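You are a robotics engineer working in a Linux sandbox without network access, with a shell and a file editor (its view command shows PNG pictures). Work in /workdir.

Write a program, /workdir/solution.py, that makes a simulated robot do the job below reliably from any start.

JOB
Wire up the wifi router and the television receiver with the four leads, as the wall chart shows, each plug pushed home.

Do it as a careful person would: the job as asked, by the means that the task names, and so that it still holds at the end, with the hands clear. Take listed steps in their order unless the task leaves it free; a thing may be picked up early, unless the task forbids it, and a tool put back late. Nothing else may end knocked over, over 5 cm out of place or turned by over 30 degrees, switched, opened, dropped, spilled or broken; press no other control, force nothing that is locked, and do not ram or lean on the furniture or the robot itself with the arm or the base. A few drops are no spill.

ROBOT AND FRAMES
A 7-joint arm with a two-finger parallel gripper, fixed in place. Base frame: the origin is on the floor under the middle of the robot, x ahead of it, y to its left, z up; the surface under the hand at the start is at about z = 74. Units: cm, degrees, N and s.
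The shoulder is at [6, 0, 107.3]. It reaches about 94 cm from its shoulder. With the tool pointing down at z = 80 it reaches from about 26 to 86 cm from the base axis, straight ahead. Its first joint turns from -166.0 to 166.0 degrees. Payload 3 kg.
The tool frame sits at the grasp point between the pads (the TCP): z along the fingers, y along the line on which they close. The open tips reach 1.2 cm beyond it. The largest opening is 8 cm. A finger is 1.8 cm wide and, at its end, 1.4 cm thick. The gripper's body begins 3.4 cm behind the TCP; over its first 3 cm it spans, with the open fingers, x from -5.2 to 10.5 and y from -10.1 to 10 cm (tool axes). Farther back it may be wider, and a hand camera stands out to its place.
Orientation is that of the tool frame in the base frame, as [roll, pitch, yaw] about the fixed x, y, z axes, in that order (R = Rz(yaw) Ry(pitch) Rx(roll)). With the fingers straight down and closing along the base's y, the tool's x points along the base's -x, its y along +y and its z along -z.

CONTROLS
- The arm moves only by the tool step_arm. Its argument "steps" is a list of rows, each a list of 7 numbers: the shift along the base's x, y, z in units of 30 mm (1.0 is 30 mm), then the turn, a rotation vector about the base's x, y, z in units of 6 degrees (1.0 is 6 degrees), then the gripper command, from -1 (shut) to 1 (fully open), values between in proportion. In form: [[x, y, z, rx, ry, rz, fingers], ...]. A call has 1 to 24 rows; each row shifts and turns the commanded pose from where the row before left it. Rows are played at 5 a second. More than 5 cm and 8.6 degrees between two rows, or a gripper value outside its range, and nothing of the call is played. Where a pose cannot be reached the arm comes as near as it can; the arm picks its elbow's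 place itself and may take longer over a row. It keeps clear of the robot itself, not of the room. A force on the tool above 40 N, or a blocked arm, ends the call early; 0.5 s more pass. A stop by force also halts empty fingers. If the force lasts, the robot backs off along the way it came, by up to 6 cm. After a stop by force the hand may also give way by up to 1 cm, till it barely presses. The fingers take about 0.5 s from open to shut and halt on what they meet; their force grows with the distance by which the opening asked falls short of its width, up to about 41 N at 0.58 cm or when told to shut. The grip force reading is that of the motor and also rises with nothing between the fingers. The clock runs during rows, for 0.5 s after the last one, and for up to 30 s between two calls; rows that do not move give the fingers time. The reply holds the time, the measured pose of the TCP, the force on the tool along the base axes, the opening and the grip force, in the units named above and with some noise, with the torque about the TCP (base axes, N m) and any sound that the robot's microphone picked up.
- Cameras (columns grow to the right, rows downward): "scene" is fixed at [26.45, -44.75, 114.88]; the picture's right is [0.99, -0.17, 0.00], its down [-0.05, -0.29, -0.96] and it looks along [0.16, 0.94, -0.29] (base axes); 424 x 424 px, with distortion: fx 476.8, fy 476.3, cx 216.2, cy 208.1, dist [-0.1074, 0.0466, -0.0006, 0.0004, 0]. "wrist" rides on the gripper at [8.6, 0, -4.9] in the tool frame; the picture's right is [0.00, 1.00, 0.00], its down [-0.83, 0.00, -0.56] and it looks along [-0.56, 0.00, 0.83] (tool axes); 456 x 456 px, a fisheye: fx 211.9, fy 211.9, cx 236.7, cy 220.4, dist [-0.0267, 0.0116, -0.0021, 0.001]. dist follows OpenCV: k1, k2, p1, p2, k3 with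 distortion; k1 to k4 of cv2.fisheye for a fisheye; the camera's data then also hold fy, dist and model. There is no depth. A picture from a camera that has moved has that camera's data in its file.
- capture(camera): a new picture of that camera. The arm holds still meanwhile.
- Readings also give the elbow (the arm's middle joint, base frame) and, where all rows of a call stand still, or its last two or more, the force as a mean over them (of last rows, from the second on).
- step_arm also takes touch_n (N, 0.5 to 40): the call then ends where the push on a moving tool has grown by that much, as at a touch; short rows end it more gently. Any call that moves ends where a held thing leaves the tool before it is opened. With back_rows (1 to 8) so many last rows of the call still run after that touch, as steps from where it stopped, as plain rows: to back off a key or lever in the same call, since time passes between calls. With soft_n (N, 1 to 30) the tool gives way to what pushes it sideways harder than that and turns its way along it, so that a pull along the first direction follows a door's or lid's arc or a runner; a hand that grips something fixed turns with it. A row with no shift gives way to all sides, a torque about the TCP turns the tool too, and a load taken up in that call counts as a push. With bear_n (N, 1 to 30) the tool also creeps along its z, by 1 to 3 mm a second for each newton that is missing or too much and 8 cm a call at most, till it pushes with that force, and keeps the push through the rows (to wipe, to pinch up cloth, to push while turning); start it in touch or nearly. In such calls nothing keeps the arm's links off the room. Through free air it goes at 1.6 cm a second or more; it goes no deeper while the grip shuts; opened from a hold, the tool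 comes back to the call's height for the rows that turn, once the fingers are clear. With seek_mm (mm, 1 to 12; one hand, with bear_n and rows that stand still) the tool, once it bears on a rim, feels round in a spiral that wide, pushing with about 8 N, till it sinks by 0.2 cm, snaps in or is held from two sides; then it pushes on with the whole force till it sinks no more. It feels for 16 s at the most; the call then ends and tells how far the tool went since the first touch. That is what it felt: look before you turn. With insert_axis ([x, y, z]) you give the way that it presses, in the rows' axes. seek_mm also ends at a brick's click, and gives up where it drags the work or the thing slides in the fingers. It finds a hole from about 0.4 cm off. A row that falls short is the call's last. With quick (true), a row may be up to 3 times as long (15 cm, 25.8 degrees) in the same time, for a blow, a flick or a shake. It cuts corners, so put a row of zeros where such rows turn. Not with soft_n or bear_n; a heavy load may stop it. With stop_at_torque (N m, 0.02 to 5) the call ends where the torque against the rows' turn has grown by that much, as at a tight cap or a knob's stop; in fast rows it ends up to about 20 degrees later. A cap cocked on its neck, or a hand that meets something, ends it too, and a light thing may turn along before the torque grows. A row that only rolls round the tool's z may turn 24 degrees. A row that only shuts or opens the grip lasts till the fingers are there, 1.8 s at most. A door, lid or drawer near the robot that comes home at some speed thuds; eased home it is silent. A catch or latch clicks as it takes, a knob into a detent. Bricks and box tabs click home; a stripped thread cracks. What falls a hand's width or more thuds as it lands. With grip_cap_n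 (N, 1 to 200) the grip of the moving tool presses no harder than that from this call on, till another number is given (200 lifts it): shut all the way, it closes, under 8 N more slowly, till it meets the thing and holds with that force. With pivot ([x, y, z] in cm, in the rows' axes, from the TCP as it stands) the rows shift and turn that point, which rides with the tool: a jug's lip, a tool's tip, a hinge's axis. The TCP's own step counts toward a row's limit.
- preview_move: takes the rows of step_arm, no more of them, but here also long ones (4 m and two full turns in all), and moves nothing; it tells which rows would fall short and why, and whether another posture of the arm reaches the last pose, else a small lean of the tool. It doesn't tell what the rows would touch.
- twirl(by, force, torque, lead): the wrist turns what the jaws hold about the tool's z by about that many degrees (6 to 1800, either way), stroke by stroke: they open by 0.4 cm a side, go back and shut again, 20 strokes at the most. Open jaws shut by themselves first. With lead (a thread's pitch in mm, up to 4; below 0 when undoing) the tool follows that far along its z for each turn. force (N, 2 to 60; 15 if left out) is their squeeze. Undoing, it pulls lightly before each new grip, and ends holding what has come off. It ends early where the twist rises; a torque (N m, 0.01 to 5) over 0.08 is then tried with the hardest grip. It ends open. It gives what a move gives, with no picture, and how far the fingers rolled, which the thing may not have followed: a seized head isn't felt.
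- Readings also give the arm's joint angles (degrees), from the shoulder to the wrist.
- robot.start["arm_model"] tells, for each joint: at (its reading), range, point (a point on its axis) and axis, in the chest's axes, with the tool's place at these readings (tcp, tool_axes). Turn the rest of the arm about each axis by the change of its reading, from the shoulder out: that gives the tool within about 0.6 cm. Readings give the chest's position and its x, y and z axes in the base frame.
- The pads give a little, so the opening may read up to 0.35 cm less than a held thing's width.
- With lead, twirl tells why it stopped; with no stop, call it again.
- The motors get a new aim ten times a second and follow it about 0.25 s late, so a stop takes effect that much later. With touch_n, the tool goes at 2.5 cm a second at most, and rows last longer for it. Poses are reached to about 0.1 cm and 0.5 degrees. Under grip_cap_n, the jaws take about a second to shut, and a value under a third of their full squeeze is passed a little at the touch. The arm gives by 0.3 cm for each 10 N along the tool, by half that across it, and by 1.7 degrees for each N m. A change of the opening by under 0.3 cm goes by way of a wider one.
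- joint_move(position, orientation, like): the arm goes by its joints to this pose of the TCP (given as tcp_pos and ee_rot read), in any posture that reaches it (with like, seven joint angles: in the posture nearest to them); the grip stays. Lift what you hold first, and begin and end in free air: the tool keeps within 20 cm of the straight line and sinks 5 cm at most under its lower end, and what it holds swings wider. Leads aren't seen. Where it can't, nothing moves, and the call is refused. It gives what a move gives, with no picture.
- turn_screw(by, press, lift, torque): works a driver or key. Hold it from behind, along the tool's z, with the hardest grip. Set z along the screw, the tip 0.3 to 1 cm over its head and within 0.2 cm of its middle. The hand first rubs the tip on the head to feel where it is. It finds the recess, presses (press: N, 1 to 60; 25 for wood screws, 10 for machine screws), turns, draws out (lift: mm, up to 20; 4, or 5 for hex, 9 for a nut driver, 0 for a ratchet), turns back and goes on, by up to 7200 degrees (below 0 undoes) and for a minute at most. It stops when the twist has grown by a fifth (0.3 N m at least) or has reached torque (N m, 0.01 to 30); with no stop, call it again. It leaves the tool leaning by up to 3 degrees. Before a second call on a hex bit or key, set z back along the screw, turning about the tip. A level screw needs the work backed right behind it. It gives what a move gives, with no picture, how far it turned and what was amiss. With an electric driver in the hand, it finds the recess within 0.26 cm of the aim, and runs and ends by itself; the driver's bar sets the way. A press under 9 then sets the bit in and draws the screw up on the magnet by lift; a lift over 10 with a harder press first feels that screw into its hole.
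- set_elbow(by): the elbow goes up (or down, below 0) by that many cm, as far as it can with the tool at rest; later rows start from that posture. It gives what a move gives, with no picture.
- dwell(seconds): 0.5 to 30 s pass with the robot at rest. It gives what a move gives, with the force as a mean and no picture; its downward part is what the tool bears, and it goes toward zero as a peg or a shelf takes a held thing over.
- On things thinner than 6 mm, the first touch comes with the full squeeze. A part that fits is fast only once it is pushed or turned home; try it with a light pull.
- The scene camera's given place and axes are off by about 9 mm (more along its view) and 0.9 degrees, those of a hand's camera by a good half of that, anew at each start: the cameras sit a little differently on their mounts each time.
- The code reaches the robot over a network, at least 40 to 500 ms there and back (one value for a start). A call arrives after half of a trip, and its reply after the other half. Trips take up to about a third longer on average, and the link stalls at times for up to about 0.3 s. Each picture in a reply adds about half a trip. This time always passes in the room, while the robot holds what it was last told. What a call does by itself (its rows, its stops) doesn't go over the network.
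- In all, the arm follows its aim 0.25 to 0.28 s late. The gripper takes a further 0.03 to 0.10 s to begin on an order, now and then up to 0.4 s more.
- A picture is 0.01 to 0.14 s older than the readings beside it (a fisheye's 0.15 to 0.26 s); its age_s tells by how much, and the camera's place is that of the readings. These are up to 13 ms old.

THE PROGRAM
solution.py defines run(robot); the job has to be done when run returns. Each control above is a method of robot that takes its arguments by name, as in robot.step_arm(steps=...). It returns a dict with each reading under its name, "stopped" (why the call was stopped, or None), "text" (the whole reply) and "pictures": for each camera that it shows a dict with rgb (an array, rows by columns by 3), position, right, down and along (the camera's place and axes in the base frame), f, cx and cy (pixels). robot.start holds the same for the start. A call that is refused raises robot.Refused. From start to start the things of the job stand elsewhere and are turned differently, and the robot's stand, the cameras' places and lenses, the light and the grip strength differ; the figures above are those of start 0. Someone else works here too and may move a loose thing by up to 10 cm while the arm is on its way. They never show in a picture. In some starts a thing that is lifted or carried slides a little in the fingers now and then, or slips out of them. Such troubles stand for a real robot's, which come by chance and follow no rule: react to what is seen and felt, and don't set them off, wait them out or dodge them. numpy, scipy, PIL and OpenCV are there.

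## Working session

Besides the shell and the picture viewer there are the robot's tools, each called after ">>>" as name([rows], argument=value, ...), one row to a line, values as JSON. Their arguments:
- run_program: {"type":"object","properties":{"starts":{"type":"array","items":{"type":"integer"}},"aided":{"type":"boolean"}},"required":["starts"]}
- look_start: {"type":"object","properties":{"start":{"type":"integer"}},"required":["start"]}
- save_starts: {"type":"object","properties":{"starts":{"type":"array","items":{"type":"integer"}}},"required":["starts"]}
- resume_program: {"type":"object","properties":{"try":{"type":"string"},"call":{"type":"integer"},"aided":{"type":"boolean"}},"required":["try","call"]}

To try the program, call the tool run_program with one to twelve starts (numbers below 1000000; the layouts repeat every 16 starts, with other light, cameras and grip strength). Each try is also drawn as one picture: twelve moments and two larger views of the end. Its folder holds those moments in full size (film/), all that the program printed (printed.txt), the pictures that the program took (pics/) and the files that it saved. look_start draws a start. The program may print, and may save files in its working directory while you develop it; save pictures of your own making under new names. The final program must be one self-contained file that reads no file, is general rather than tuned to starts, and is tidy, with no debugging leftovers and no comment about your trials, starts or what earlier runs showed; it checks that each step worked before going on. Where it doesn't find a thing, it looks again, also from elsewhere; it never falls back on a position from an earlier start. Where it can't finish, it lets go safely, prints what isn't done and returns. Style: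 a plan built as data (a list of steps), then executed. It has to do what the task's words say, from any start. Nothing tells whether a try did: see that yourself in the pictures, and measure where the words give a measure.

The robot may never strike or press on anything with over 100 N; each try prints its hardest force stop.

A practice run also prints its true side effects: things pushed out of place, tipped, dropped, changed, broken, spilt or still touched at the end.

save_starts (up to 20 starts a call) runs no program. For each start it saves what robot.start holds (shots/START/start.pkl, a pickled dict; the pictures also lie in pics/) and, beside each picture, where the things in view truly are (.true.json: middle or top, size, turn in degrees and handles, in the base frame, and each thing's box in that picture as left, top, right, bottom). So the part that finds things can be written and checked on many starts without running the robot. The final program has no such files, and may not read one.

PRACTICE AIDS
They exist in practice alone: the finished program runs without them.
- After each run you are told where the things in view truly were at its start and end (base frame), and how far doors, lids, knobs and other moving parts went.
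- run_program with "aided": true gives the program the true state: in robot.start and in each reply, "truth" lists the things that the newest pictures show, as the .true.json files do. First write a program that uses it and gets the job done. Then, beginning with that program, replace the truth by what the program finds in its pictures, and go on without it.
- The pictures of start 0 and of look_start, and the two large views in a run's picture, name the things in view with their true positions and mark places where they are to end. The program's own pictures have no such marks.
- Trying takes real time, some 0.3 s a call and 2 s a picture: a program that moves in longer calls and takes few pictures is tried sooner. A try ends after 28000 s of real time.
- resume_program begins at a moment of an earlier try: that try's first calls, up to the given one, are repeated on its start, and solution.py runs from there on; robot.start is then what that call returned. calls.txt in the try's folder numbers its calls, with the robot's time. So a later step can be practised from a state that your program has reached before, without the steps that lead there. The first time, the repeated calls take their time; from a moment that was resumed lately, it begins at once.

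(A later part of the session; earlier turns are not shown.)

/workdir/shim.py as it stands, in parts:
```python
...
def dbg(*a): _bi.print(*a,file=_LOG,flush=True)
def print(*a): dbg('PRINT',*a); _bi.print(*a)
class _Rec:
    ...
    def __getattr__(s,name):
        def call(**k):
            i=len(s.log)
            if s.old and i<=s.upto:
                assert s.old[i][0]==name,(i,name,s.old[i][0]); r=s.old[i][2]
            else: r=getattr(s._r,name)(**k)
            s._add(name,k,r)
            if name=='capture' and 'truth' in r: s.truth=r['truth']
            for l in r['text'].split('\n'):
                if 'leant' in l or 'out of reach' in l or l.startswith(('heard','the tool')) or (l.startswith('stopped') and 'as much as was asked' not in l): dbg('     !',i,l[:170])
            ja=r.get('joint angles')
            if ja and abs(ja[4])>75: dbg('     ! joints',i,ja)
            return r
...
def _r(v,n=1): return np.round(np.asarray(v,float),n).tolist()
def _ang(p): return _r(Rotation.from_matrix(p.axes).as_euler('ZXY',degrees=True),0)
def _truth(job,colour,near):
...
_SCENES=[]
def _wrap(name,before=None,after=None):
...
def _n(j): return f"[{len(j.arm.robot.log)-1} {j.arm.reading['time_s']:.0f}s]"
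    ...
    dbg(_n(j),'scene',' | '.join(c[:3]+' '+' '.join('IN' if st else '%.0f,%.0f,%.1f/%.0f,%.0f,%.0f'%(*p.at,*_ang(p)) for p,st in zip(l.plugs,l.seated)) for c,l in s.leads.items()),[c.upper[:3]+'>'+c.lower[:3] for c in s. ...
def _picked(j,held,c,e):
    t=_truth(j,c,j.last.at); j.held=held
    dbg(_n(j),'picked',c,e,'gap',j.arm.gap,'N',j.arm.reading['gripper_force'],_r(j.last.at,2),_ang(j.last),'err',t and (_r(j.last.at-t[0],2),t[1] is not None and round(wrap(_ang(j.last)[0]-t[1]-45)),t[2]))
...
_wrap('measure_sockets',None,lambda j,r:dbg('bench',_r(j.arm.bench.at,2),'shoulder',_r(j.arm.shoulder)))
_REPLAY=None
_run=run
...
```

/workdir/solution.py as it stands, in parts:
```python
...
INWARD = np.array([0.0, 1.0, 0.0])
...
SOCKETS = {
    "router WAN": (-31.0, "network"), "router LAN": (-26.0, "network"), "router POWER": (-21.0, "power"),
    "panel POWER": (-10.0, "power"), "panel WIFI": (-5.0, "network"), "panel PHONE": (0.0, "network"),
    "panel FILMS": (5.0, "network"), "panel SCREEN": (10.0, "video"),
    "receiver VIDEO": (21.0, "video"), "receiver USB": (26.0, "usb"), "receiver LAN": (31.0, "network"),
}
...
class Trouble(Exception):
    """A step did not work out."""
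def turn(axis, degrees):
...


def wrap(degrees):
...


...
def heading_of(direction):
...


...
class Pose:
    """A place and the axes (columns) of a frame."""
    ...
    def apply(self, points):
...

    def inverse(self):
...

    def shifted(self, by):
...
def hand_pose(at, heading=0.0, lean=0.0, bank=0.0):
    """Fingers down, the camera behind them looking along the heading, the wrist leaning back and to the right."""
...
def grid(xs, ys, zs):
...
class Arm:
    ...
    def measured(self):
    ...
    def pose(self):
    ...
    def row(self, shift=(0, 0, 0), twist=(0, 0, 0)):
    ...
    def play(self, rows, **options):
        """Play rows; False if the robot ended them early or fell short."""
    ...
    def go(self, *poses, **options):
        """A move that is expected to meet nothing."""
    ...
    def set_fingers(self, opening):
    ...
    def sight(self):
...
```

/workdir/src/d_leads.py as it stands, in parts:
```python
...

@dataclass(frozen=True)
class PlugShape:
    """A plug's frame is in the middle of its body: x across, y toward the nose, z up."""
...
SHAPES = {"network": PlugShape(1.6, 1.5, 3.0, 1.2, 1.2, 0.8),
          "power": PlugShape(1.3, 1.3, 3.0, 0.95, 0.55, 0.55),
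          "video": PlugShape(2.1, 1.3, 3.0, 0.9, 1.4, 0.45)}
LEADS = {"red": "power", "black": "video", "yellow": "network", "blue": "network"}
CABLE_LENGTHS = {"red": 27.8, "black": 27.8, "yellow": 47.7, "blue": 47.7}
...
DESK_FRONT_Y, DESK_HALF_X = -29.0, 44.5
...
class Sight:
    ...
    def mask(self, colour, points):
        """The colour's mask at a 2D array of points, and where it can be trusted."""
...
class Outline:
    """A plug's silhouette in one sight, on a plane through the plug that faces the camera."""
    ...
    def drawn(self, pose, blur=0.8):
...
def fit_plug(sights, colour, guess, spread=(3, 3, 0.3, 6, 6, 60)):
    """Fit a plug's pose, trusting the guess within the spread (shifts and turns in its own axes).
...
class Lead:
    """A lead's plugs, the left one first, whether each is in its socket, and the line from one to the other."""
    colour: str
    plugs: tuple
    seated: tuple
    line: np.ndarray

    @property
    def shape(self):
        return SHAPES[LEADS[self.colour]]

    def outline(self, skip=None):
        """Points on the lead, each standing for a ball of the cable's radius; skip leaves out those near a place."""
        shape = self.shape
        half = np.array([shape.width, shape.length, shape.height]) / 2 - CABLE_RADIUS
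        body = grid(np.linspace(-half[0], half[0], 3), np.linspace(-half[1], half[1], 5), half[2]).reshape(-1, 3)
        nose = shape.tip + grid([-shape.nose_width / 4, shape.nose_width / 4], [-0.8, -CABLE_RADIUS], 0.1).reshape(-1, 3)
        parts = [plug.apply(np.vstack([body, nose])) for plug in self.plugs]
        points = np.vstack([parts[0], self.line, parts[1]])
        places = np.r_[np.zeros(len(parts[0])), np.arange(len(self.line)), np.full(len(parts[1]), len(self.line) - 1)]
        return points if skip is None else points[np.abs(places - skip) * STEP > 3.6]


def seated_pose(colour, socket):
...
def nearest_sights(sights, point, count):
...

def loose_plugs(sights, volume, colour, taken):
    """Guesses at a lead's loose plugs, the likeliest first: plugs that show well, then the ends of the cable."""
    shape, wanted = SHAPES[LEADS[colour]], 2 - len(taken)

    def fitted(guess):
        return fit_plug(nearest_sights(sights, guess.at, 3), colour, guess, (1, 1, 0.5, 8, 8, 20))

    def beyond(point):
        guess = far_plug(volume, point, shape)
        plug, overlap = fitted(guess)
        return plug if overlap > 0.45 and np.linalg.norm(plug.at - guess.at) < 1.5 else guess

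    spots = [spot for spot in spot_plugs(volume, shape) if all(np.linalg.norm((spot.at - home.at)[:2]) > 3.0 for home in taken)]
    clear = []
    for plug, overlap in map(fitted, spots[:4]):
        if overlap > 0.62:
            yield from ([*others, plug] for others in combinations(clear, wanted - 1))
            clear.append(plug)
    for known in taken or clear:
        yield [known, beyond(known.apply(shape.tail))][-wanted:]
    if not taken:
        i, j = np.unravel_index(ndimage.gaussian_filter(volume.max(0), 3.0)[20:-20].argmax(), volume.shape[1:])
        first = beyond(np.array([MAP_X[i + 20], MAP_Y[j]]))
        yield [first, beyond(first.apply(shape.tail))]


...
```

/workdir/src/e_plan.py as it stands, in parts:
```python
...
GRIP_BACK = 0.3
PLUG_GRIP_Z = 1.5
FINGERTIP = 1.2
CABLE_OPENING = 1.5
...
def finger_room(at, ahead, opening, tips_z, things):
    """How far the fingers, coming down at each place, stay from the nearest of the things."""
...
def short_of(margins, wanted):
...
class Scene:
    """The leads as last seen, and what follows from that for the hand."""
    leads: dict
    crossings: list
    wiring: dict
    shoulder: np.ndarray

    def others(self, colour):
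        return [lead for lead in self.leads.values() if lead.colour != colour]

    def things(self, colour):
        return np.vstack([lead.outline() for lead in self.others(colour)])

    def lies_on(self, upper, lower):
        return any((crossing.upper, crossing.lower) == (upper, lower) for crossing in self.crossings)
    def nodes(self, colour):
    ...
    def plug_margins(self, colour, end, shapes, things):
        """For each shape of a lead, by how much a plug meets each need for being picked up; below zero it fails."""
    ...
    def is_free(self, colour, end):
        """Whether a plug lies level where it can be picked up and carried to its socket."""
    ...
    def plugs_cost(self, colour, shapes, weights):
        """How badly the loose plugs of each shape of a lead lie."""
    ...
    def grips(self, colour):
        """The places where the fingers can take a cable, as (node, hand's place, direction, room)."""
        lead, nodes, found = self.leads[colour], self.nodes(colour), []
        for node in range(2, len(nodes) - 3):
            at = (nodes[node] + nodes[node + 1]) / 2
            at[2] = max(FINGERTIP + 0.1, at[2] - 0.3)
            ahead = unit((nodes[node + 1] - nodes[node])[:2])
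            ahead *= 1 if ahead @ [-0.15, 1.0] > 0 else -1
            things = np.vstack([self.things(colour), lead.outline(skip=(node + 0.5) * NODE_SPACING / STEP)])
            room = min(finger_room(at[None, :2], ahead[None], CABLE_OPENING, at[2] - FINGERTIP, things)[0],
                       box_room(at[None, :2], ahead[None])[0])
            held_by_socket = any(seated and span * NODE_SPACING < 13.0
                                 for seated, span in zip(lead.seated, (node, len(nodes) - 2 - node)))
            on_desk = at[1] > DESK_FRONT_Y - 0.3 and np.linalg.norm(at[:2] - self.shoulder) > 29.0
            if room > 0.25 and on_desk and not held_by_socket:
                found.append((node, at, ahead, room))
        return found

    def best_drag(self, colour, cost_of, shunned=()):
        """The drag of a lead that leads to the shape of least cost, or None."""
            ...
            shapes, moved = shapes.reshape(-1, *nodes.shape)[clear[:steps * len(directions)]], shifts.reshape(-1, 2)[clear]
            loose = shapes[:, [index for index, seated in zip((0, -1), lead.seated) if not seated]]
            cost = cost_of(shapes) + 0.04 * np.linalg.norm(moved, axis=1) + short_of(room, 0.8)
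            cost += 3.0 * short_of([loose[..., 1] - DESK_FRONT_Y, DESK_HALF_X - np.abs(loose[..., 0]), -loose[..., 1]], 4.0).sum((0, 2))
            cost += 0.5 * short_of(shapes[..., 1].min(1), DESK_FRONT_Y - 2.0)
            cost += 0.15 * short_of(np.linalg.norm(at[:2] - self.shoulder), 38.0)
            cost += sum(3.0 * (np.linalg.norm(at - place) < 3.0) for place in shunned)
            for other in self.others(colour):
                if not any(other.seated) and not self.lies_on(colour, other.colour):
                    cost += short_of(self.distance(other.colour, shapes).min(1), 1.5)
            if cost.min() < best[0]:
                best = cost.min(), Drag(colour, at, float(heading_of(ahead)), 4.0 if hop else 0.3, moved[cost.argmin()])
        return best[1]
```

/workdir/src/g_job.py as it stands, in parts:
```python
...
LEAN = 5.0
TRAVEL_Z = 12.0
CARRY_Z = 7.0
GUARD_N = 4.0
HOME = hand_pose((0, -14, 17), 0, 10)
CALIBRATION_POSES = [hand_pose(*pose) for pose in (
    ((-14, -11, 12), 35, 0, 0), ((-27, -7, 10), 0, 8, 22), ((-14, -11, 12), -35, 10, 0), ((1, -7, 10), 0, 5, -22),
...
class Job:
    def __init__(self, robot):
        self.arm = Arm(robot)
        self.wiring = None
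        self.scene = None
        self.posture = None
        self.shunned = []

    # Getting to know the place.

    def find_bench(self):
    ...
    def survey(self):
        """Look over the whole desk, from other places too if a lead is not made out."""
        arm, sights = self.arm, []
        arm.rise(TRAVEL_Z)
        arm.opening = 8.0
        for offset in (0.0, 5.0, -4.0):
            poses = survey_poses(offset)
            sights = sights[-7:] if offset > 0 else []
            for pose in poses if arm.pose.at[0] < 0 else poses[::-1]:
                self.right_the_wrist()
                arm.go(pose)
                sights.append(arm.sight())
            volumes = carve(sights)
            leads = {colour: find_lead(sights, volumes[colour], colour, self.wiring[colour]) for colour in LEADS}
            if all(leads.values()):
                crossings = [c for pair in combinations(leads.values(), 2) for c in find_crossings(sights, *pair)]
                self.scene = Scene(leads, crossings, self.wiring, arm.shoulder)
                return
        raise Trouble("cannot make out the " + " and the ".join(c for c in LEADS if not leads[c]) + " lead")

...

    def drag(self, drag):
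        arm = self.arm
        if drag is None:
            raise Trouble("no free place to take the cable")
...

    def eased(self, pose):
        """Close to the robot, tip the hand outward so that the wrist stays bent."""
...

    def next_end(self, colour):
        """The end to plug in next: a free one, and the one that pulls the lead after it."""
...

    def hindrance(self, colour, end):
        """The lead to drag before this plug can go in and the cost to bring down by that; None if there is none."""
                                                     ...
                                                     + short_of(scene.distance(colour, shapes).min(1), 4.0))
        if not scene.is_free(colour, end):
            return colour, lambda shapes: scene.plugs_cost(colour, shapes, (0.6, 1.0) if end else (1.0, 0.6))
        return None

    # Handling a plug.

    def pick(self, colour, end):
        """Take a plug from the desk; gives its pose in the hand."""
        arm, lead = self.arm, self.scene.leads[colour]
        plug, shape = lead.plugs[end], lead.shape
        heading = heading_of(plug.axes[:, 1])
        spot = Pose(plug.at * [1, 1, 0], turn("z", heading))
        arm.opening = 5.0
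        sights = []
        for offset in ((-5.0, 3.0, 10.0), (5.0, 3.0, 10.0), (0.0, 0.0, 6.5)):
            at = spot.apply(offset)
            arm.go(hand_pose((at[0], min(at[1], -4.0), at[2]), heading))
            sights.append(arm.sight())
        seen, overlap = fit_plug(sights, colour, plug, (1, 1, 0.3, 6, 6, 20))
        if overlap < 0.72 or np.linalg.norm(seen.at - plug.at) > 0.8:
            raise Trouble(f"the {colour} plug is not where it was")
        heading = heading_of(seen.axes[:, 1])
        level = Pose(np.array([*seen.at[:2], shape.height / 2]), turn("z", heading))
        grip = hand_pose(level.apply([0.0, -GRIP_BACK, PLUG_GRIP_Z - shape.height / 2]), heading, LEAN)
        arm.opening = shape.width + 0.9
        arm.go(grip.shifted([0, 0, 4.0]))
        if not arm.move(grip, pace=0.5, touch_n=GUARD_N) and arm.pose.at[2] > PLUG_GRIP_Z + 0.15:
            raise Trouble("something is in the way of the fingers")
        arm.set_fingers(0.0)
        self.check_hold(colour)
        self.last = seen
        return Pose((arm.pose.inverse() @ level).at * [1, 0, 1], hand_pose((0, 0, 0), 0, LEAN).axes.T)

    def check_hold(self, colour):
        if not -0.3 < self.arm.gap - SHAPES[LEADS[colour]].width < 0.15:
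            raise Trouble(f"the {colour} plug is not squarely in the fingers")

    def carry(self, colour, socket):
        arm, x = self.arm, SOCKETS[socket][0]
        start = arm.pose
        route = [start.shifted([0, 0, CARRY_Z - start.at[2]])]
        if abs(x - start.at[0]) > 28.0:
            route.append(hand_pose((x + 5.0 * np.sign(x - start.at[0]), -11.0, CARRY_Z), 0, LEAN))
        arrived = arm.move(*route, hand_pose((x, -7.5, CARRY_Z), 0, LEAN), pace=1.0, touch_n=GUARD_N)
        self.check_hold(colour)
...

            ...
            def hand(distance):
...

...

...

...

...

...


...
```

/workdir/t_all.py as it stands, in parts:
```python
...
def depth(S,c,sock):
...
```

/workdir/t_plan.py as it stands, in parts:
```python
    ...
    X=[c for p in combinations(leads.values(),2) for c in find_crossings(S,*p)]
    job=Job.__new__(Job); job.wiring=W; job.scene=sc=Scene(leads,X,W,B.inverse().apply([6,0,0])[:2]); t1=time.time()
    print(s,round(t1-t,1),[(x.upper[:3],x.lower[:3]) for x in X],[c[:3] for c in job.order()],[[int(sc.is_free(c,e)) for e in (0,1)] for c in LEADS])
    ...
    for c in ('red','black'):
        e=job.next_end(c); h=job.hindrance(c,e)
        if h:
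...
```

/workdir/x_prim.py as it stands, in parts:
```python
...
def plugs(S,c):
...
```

```bash
cd /workdir && cp -r src old/src_010 && python - <<'EOF'
p='src/d_leads.py'; s=open(p).read()
s=s.replace('''    """A lead's plugs, the left one first, whether each is in its socket, and the line from one to the other."""
    colour: str
    plugs: tuple
    seated: tuple
    line: np.ndarray
''','''    """A lead's plugs, the left one first, whether each is in its socket, and the line from one to the other."""
    colour: str
    plugs: tuple
    seated: tuple
    line: np.ndarray
''')
s=s.replace('''def loose_plugs(''','''def standing_out(sights, colour, socket):
    """How far a seated plug seems to stand out of its socket; it repeats better than it is true."""
    home, trials = seated_pose(colour, socket), np.arange(-0.5, 1.3, 0.05)
    outlines = [Outline(sight, colour, home.shifted(-0.4 * INWARD)) for sight in nearest_sights(sights, home.at, 3)]
    misfits = [sum(((outline.drawn(home.shifted(-out * INWARD)) - outline.mask) ** 2).sum() for outline in outlines)
               for out in trials]
    return float(trials[np.argmin(misfits)])


def loose_plugs(''')
open(p,'w').write(s)

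p='src/e_plan.py'; s=open(p).read()
s=s.replace("PLUG_GRIP_Z = 1.5","PLUG_GRIP_Z = 1.6")
s=s.replace('''@dataclass(frozen=True)
class Drag:''','''def grip_height(cable_z):
    return max(FINGERTIP + 0.1, cable_z - 0.3)


@dataclass(frozen=True)
class Drag:''')
s=s.replace("            at[2] = max(FINGERTIP + 0.1, at[2] - 0.3)\n","").replace("CABLE_OPENING, at[2] - FINGERTIP, things)[0]","CABLE_OPENING, grip_height(at[2]) - FINGERTIP, things)[0]")
s=s.replace("as (node, hand's place, direction, room)","as (node, place, direction, room)")
s=s.replace('''                if not any(other.seated) and not self.lies_on(colour, other.colour):
                    cost +=''','''                if not self.lies_on(colour, other.colour) and not self.lies_on(other.colour, colour):
                    cost +=''')
s=s.replace('''    wiring: dict
    shoulder: np.ndarray
''','''    standing_out: dict
    wiring: dict
    shoulder: np.ndarray
''')
open(p,'w').write(s)

p='src/g_job.py'; s=open(p).read()
s=s.replace('''        self.shunned = []

    # Getting''','''        self.shunned = []
        self.deepest = {}

    # Getting''')
s=s.replace('''        arm, sights = self.arm, []
        arm.rise(TRAVEL_Z)''','''        arm, sights = self.arm, []
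        self.scene = None
        arm.rise(TRAVEL_Z)''')
s=s.replace('''                self.scene = Scene(leads, crossings, self.wiring, arm.shoulder)
''','''                depths = {socket: standing_out(sights, colour, socket) for colour, lead in leads.items()
                          for socket, seated in zip(self.wiring[colour], lead.seated) if seated}
                self.deepest = {socket: min(depth, self.deepest.get(socket, 0.3)) for socket, depth in depths.items()}
                self.scene = Scene(leads, crossings, depths, self.wiring, arm.shoulder)
''')
i=s.index('    def drag(self'); j=s.index('    def eased')
s=s[:i]+'''    def shut_on(self, grip):
        """Come down round something, feeling the way, and shut the fingers."""
        arm = self.arm
        if not arm.move(grip, pace=0.5, touch_n=GUARD_N) and arm.pose.at[2] > grip.at[2] + 0.15:
            raise Trouble("something is in the way of the fingers")
        arm.set_fingers(0.0)

    def drag(self, drag):
        arm = self.arm
        self.shunned.append(drag.at)
        grip = hand_pose([*drag.at[:2], grip_height(drag.at[2])], drag.heading)
        arm.opening = CABLE_OPENING
        arm.go(grip.shifted([0, 0, TRAVEL_Z - 2]), grip.shifted([0, 0, 4.0]))
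        between = Pose(drag.at, turn("z", drag.heading)).apply(grid(np.linspace(-0.6, 0.6, 13), np.linspace(-0.8, 0.8, 5), 0))
        if arm.sight().mask(drag.colour, between)[0].max(0).mean() < 0.4:
            raise Trouble(f"the {drag.colour} cable is not where it was")
        self.shut_on(grip)
        if not 0.12 < arm.gap < 0.7:
            raise Trouble(f"missed the {drag.colour} cable")
        route = [self.eased(grip.shifted([*(share * drag.shift), drag.lift])) for share in np.linspace(0, 1, 6)]
        arm.move(*route, pace=1.0, rest=0, touch_n=GUARD_N)
        if arm.gap < 0.12:
            raise Trouble(f"the {drag.colour} cable has slipped out")
        arm.move(hand_pose([*arm.pose.at[:2], FINGERTIP + 0.4], drag.heading), pace=1.0, rest=0, touch_n=GUARD_N)
        arm.set_fingers(CABLE_OPENING)

'''+s[j:]
s=s.replace("    def hindrance(self, colour, end):","    def hindrance(self, colour, end, stubborn):")
s=s.replace('''        if not scene.is_free(colour, end):
            return colour, lambda shapes: scene.plugs_cost(colour, shapes, (0.6, 1.0) if end else (1.0, 0.6))
''','''        if stubborn or not scene.is_free(colour, end):
            return colour, lambda shapes: (scene.plugs_cost(colour, shapes, (0.4, 1.0) if end else (1.0, 0.4))
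                                           + stubborn * short_of(np.linalg.norm(shapes[:, -end] - lead.plugs[end].at[:2], axis=1), 4.0))
''')
i=s.index('    # Handling a plug.')
s=s[:i]+'''    # Handling a plug.

    def locate_plug(self, colour, end):
        """Measure a loose plug from close by, ending right above it."""
        arm, plug = self.arm, self.scene.leads[colour].plugs[end]
        heading = heading_of(plug.axes[:, 1])
        spot = Pose(plug.at * [1, 1, 0], turn("z", heading))
        arm.opening = 5.0
        sights = []
        for offset in ((-5.0, 3.0, 10.0), (5.0, 3.0, 10.0), (0.0, 0.0, 6.5)):
            at = spot.apply(offset)
            arm.go(hand_pose((at[0], min(at[1], -4.0), at[2]), heading))
            sights.append(arm.sight())
        seen, overlap = fit_plug(sights, colour, plug, (1, 1, 0.3, 6, 6, 20))
        if overlap < 0.72 or np.linalg.norm(seen.at - plug.at) > 0.8:
            raise Trouble(f"the {colour} plug is not where it was")
        return Pose(np.array([*seen.at[:2], SHAPES[LEADS[colour]].height / 2]), turn("z", heading_of(seen.axes[:, 1])))

    def grasp(self, colour, plug):
        """Take a level plug by its sides; gives its pose in the hand."""
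        arm, shape = self.arm, SHAPES[LEADS[colour]]
        grip = hand_pose(plug.apply([0.0, -GRIP_BACK, PLUG_GRIP_Z - shape.height / 2]), heading_of(plug.axes[:, 1]), LEAN)
        arm.opening = shape.width + 0.9
        arm.go(grip.shifted([0, 0, 4.0]))
        self.shut_on(grip)
        self.check_hold(colour)
        return Pose((arm.pose.inverse() @ plug).at * [1, 0, 1], hand_pose((0, 0, 0), 0, LEAN).axes.T)

    def check_hold(self, colour):
        if not -0.3 < self.arm.gap - SHAPES[LEADS[colour]].width < 0.15:
            raise Trouble(f"the {colour} plug is not squarely in the fingers")

    def carry(self, colour, socket):
        """Bring the plug in front of its socket; a long way ends a little beyond, to draw slack along."""
        arm, x = self.arm, SOCKETS[socket][0]
        start = arm.pose
        route = [start.shifted([0, 0, CARRY_Z - start.at[2]])]
        if abs(x - start.at[0]) > 28.0:
            route.append(hand_pose((x + 5.0 * np.sign(x - start.at[0]), -11.0, CARRY_Z), 0, LEAN))
        arrived = arm.move(*route, hand_pose((x, -7.5, CARRY_Z), 0, LEAN), pace=1.0, touch_n=GUARD_N)
        self.check_hold(colour)
        if not arrived:
            raise Trouble(f"the {colour} lead has caught on something")

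    def push(self, colour, socket, held):
        """Press the held plug inward, feeling for the way; whether it snapped in or reached its full depth."""
        arm = self.arm
        arm.play([arm.row()] * 2, bear_n=PUSH_N, seek_mm=4, insert_axis=[float(v) for v in arm.bench.axes[:, 1]])
        arm.aim = arm.measured()
        self.check_hold(colour)
        return arm.clicked or abs(seated_pose(colour, socket).at[1] - (arm.pose @ held).at[1]) < 0.3

    def insert(self, colour, socket, held):
        arm, shape = self.arm, SHAPES[LEADS[colour]]
        for rise in (0.0, 0.5, -0.5):
            mouth = seated_pose(colour, socket).shifted([0.0, -shape.nose_length, rise]) @ held.inverse()
            arm.clicked = False
            arm.go(mouth.shifted(-1.8 * INWARD), pace=1.0, rest=0, touch_n=GUARD_N)
            if arm.move(mouth.shifted(-0.7 * INWARD), pace=0.5, touch_n=GUARD_N):
                arm.move(mouth.shifted(0.4 * INWARD), pace=0.25, rest=0, touch_n=2.5)
            self.check_hold(colour)
            if self.push(colour, socket, held):
                return
            arm.move(arm.pose.shifted(-1.2 * INWARD), pace=0.4, rest=0)
        raise Trouble(f"the {colour} plug does not go into {socket}")

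    def lay_down(self, colour):
        """Put the plug in the fingers on a free place of the desk."""
        arm, here = self.arm, self.arm.pose
        places = grid(here.at[0] + np.arange(-14.0, 15.0), np.arange(-21.0, -8.0), 0).reshape(-1, 3)[:, :2]
        places = places[np.abs(places[:, 0]) < DESK_HALF_X - 4]
        room = finger_room(places, np.tile(INWARD[:2], (len(places), 1)), 3.0, 0.3, self.scene.things(colour))
        place = places[np.argmax(np.minimum(room, 2.0) - 0.08 * np.linalg.norm(places - here.at[:2], axis=1))]
        arm.move(Pose(np.array([here.at[0], min(here.at[1], -6.0), here.at[2]]), here.axes),
                 hand_pose((*place, CARRY_Z), 0, LEAN), pace=1.0, rest=0, touch_n=GUARD_N)
        arm.move(arm.pose.shifted([0, 0, PLUG_GRIP_Z + 0.1 - arm.pose.at[2]]), pace=0.5, rest=0, touch_n=GUARD_N)

    def let_go(self):
        if self.arm.opening == 0.0:
            self.arm.set_fingers(self.arm.gap + 0.9)
        self.arm.rise(TRAVEL_Z)

    def plug_in(self, colour, end):
        socket = self.wiring[colour][end]
        held = self.grasp(colour, self.locate_plug(colour, end))
        try:
            self.carry(colour, socket)
            self.insert(colour, socket, held)
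        except Trouble:
            if self.arm.gap > 0.12:
                self.lay_down(colour)
            raise

    def press_home(self, colour, socket):
        """Push in again a plug that has worked loose."""
        plug = seated_pose(colour, socket).shifted((self.deepest[socket] - self.scene.standing_out[socket]) * INWARD)
        self.arm.go(hand_pose((plug.at[0], -5.0, TRAVEL_Z), 0, LEAN), rest=0)
        self.arm.clicked = False
        if not self.push(colour, socket, self.grasp(colour, plug)):
            raise Trouble(f"the {colour} plug does not go home in {socket}")
        self.deepest[socket] = np.inf

    # A lead from start to end.

    def is_home(self, socket):
        return socket in self.deepest and self.scene.standing_out[socket] < self.deepest[socket] + 0.27

    def next_move(self, colour, stubborn):
        """What to do next for a lead, as a method and its arguments; None when both its plugs are home."""
        lead = self.scene.leads[colour]
        for socket, seated in zip(self.wiring[colour], lead.seated):
            if seated and not self.is_home(socket):
                return self.press_home, colour, socket
        if all(lead.seated):
            return None
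        end = self.next_end(colour)
        hindrance = self.hindrance(colour, end, stubborn)
        drag = hindrance and self.scene.best_drag(*hindrance, self.shunned)
        return (self.drag, drag) if drag else (self.plug_in, colour, end)

    def connect(self, colour):
        """Work on a lead, looking again after every move, until both its plugs are home."""
        self.shunned, failures = [], 0
        if self.scene is None:
            self.survey()
        for _ in range(12):
            move = self.next_move(colour, failures > 1)
            if move is None:
                return
            try:
                move[0](*move[1:])
                failures = 0
            except Trouble as trouble:
                print(f"{colour} lead: {trouble}; looking again")
                failures += 1
            self.let_go()
            self.survey()
        if self.next_move(colour, False):
            raise Trouble("its plugs are not both home")

    def order(self):
        """Short leads first, as they then hang clear of the desk; among equals the one that lies on top."""
        def rank(colour):
            equals = [other for other in LEADS if CABLE_LENGTHS[other] == CABLE_LENGTHS[colour]]
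            covered = any(self.scene.lies_on(other, colour) for other in equals)
            return CABLE_LENGTHS[colour], covered, -max(self.scene.leads[colour].line[:, 1].min(), -26.0)
        return sorted(LEADS, key=rank)

    def unfinished(self):
        return [f"the {colour} plug is not seen home in {socket}" for colour in LEADS for socket in self.wiring[colour]
                if self.scene is None or not self.is_home(socket)]

    def withdraw(self):
        self.let_go()
        self.arm.go(HOME.shifted([0, -4, 6]))


# ---------------------------------------------------------------------------------- the plan

@dataclass(frozen=True)
class Step:
    what: str
    action: object
    arguments: tuple = ()
    vital: bool = False


def preparation(job):
    return [Step("find the equipment", job.find_bench, vital=True),
            Step("measure the sockets", job.measure_sockets, vital=True),
            Step("read the wall chart", job.read_wall_chart, vital=True),
            Step("find the leads", job.survey, vital=True)]


def wiring_plan(job):
    """Each lead is connected, and gone over again once the others are in."""
    order = job.order()
    return [*(Step(f"connect the {colour} lead: " + " to ".join(job.wiring[colour]), job.connect, (colour,)) for colour in order),
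            *(Step(f"check the {colour} lead", job.connect, (colour,)) for colour in order),
            Step("take the hand clear", job.withdraw)]


def execute(job, plan):
    """Carry out the steps in turn; False if a vital one failed."""
    for step in plan:
        try:
            step.action(*step.arguments)
        except (Trouble, job.arm.robot.Refused) as trouble:
            print(f"Could not {step.what}: {trouble}")
            job.let_go()
            if step.vital:
                return False
    return True


def run(robot):
    job = Job(robot)
    if execute(job, preparation(job)):
        execute(job, wiring_plan(job))
        undone = job.unfinished()
    else:
        undone = ["no lead is connected"]
    print("Not done: " + "; ".join(undone) if undone else "Done: all eight plugs are home.")
'''
s=s.replace("GUARD_N = 4.0\n","GUARD_N = 4.0\nPUSH_N = 18.0\n")
open(p,'w').write(s)

p='shim.py'; s=open(p).read()
i=s.index('def _picked'); j=s.index('_REPLAY=None')
s=s[:i]+'''def _located(j,p,c,e):
    t=_truth(j,c,p.at); dbg(_n(j),'plug',c,e,_r(p.at[:2]),_ang(p)[0],'err',t and (_r(p.at-t[0],2),t[1] is not None and round(wrap(_ang(p)[0]-t[1]-45)),t[2]))
def _grasped(j,held,c,p):
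    if _HAND: j.arm.sight()
def _ins0(j,c,s,held):
    if _HAND: j.arm.sight()
    p=j.arm.pose@held; t=_truth(j,c,p.at)
    if t and (np.linalg.norm(t[0]-p.at-[0,-.2*(c=='black'),0])>.3 or abs((t[2] or 90)-90)>4): dbg(_n(j),'SLID? gap',j.arm.gap,'held',_r(held.at,2),'true-held',_r(t[0]-p.at,2),t[2])
def _push1(j,r,c,s,held): dbg(_n(j),'push',s,r,j.arm.clicked,j.arm.gap,_r((j.arm.pose@held).at-seated_pose(c,s).at,2))
def _drag0(j,d):
    _SCENES.append((len(j.arm.robot.log)-1,(d.colour,d.at,d.shift)))
    dbg(_n(j),'drag',(d.colour,_r(d.at),round(d.heading),d.lift,_r(d.shift)))
def _drag1(j,r,d):
    if np.linalg.norm(j.arm.pose.at[:2]-d.at[:2]-d.shift)>1: dbg('   DRAG SHORT',_r(j.arm.pose.at))
def _hind(j,r,c,e,st):
    if r: dbg('   hindered',c,e,st,'move',r[0],_r(j.scene.plug_margins(c,e,j.scene.nodes(c)[None,:,:2],j.scene.things(c))[:,0]))
def _cal(j,r):
    a=j.arm; dbg('bench',_r(a.bench.at,2),'shoulder',_r(a.shoulder)); _pk.dump(((a.bench.at,a.bench.axes),(a.seat.at,a.seat.axes)),open('cal.pkl','wb'))
_wrap('survey',None,_scene); _wrap('locate_plug',None,_located); _wrap('grasp',None,_grasped); _wrap('insert',_ins0); _wrap('push',None,_push1); _wrap('hindrance',None,_hind)
_wrap('drag',_drag0,_drag1); _wrap('measure_sockets',None,_cal); _wrap('press_home',lambda j,c,s:dbg('PRESS',s,j.deepest[s],j.scene.standing_out[s])); _wrap('lay_down',lambda j,c:dbg('LAY',c))
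_HAND=True
'''+s[j:]
s=s.replace('''if 'leant' in l or 'out of reach' in l or l.startswith(('heard','the tool')) or (l.startswith('stopped') and 'as much as was asked' not in l)''','''if 'leant' in l or 'out of reach' in l or (l.startswith('heard') and l!='heard: snap') or (l.startswith('stopped') and 'as much as was asked' not in l and 'it sank and bears' not in l)''')
open(p,'w').write(s)
EOF
sed -i 's/Scene(leads,X,W,/Scene(leads,X,{},W,/; s/job.hindrance(c,e)/job.hindrance(c,e,False)/' t_plan.py
cat src/*.py shim.py > solution.py && python -c "import solution" && rm -f dbg.txt && python t_plan.py 8 11 14; python -m pyflakes solution.py 2>&1 | head
```

```text
8 3.3 [('yel', 'bla')] ['bla', 'red', 'yel', 'blu'] [[1, 1], [1, 1], [1, 1], [1, 0]]
     black 1 [ 2.3  0.3  8.9 21.8  7.5  3. ] ('yellow', array([  5.8, -12. ,   0.4]), 0, 4.0, array([12.,  0.])) 1.4
11 3.3 [('yel', 'bla')] ['red', 'bla', 'yel', 'blu'] [[1, 1], [0, 0], [1, 1], [1, 0]]
     black 1 [-0.5 11.1  4.1 10.6  6.4  3. ] ('yellow', array([ 13.4, -16.9,   0.3]), -48, 4.0, array([ 19.1, -11. ])) 0.9
14 3.1 [] ['bla', 'red', 'blu', 'yel'] [[0, 1], [1, 1], [0, 1], [0, 1]]
     red 0 [-0.1 10.7  7.9 10.4  5.7  3. ] ('red', array([-14.3, -21. ,   0.4]), -24, 4.0, array([-20.,   0.])) 0.5
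python3.13: No module named pyflakes
```

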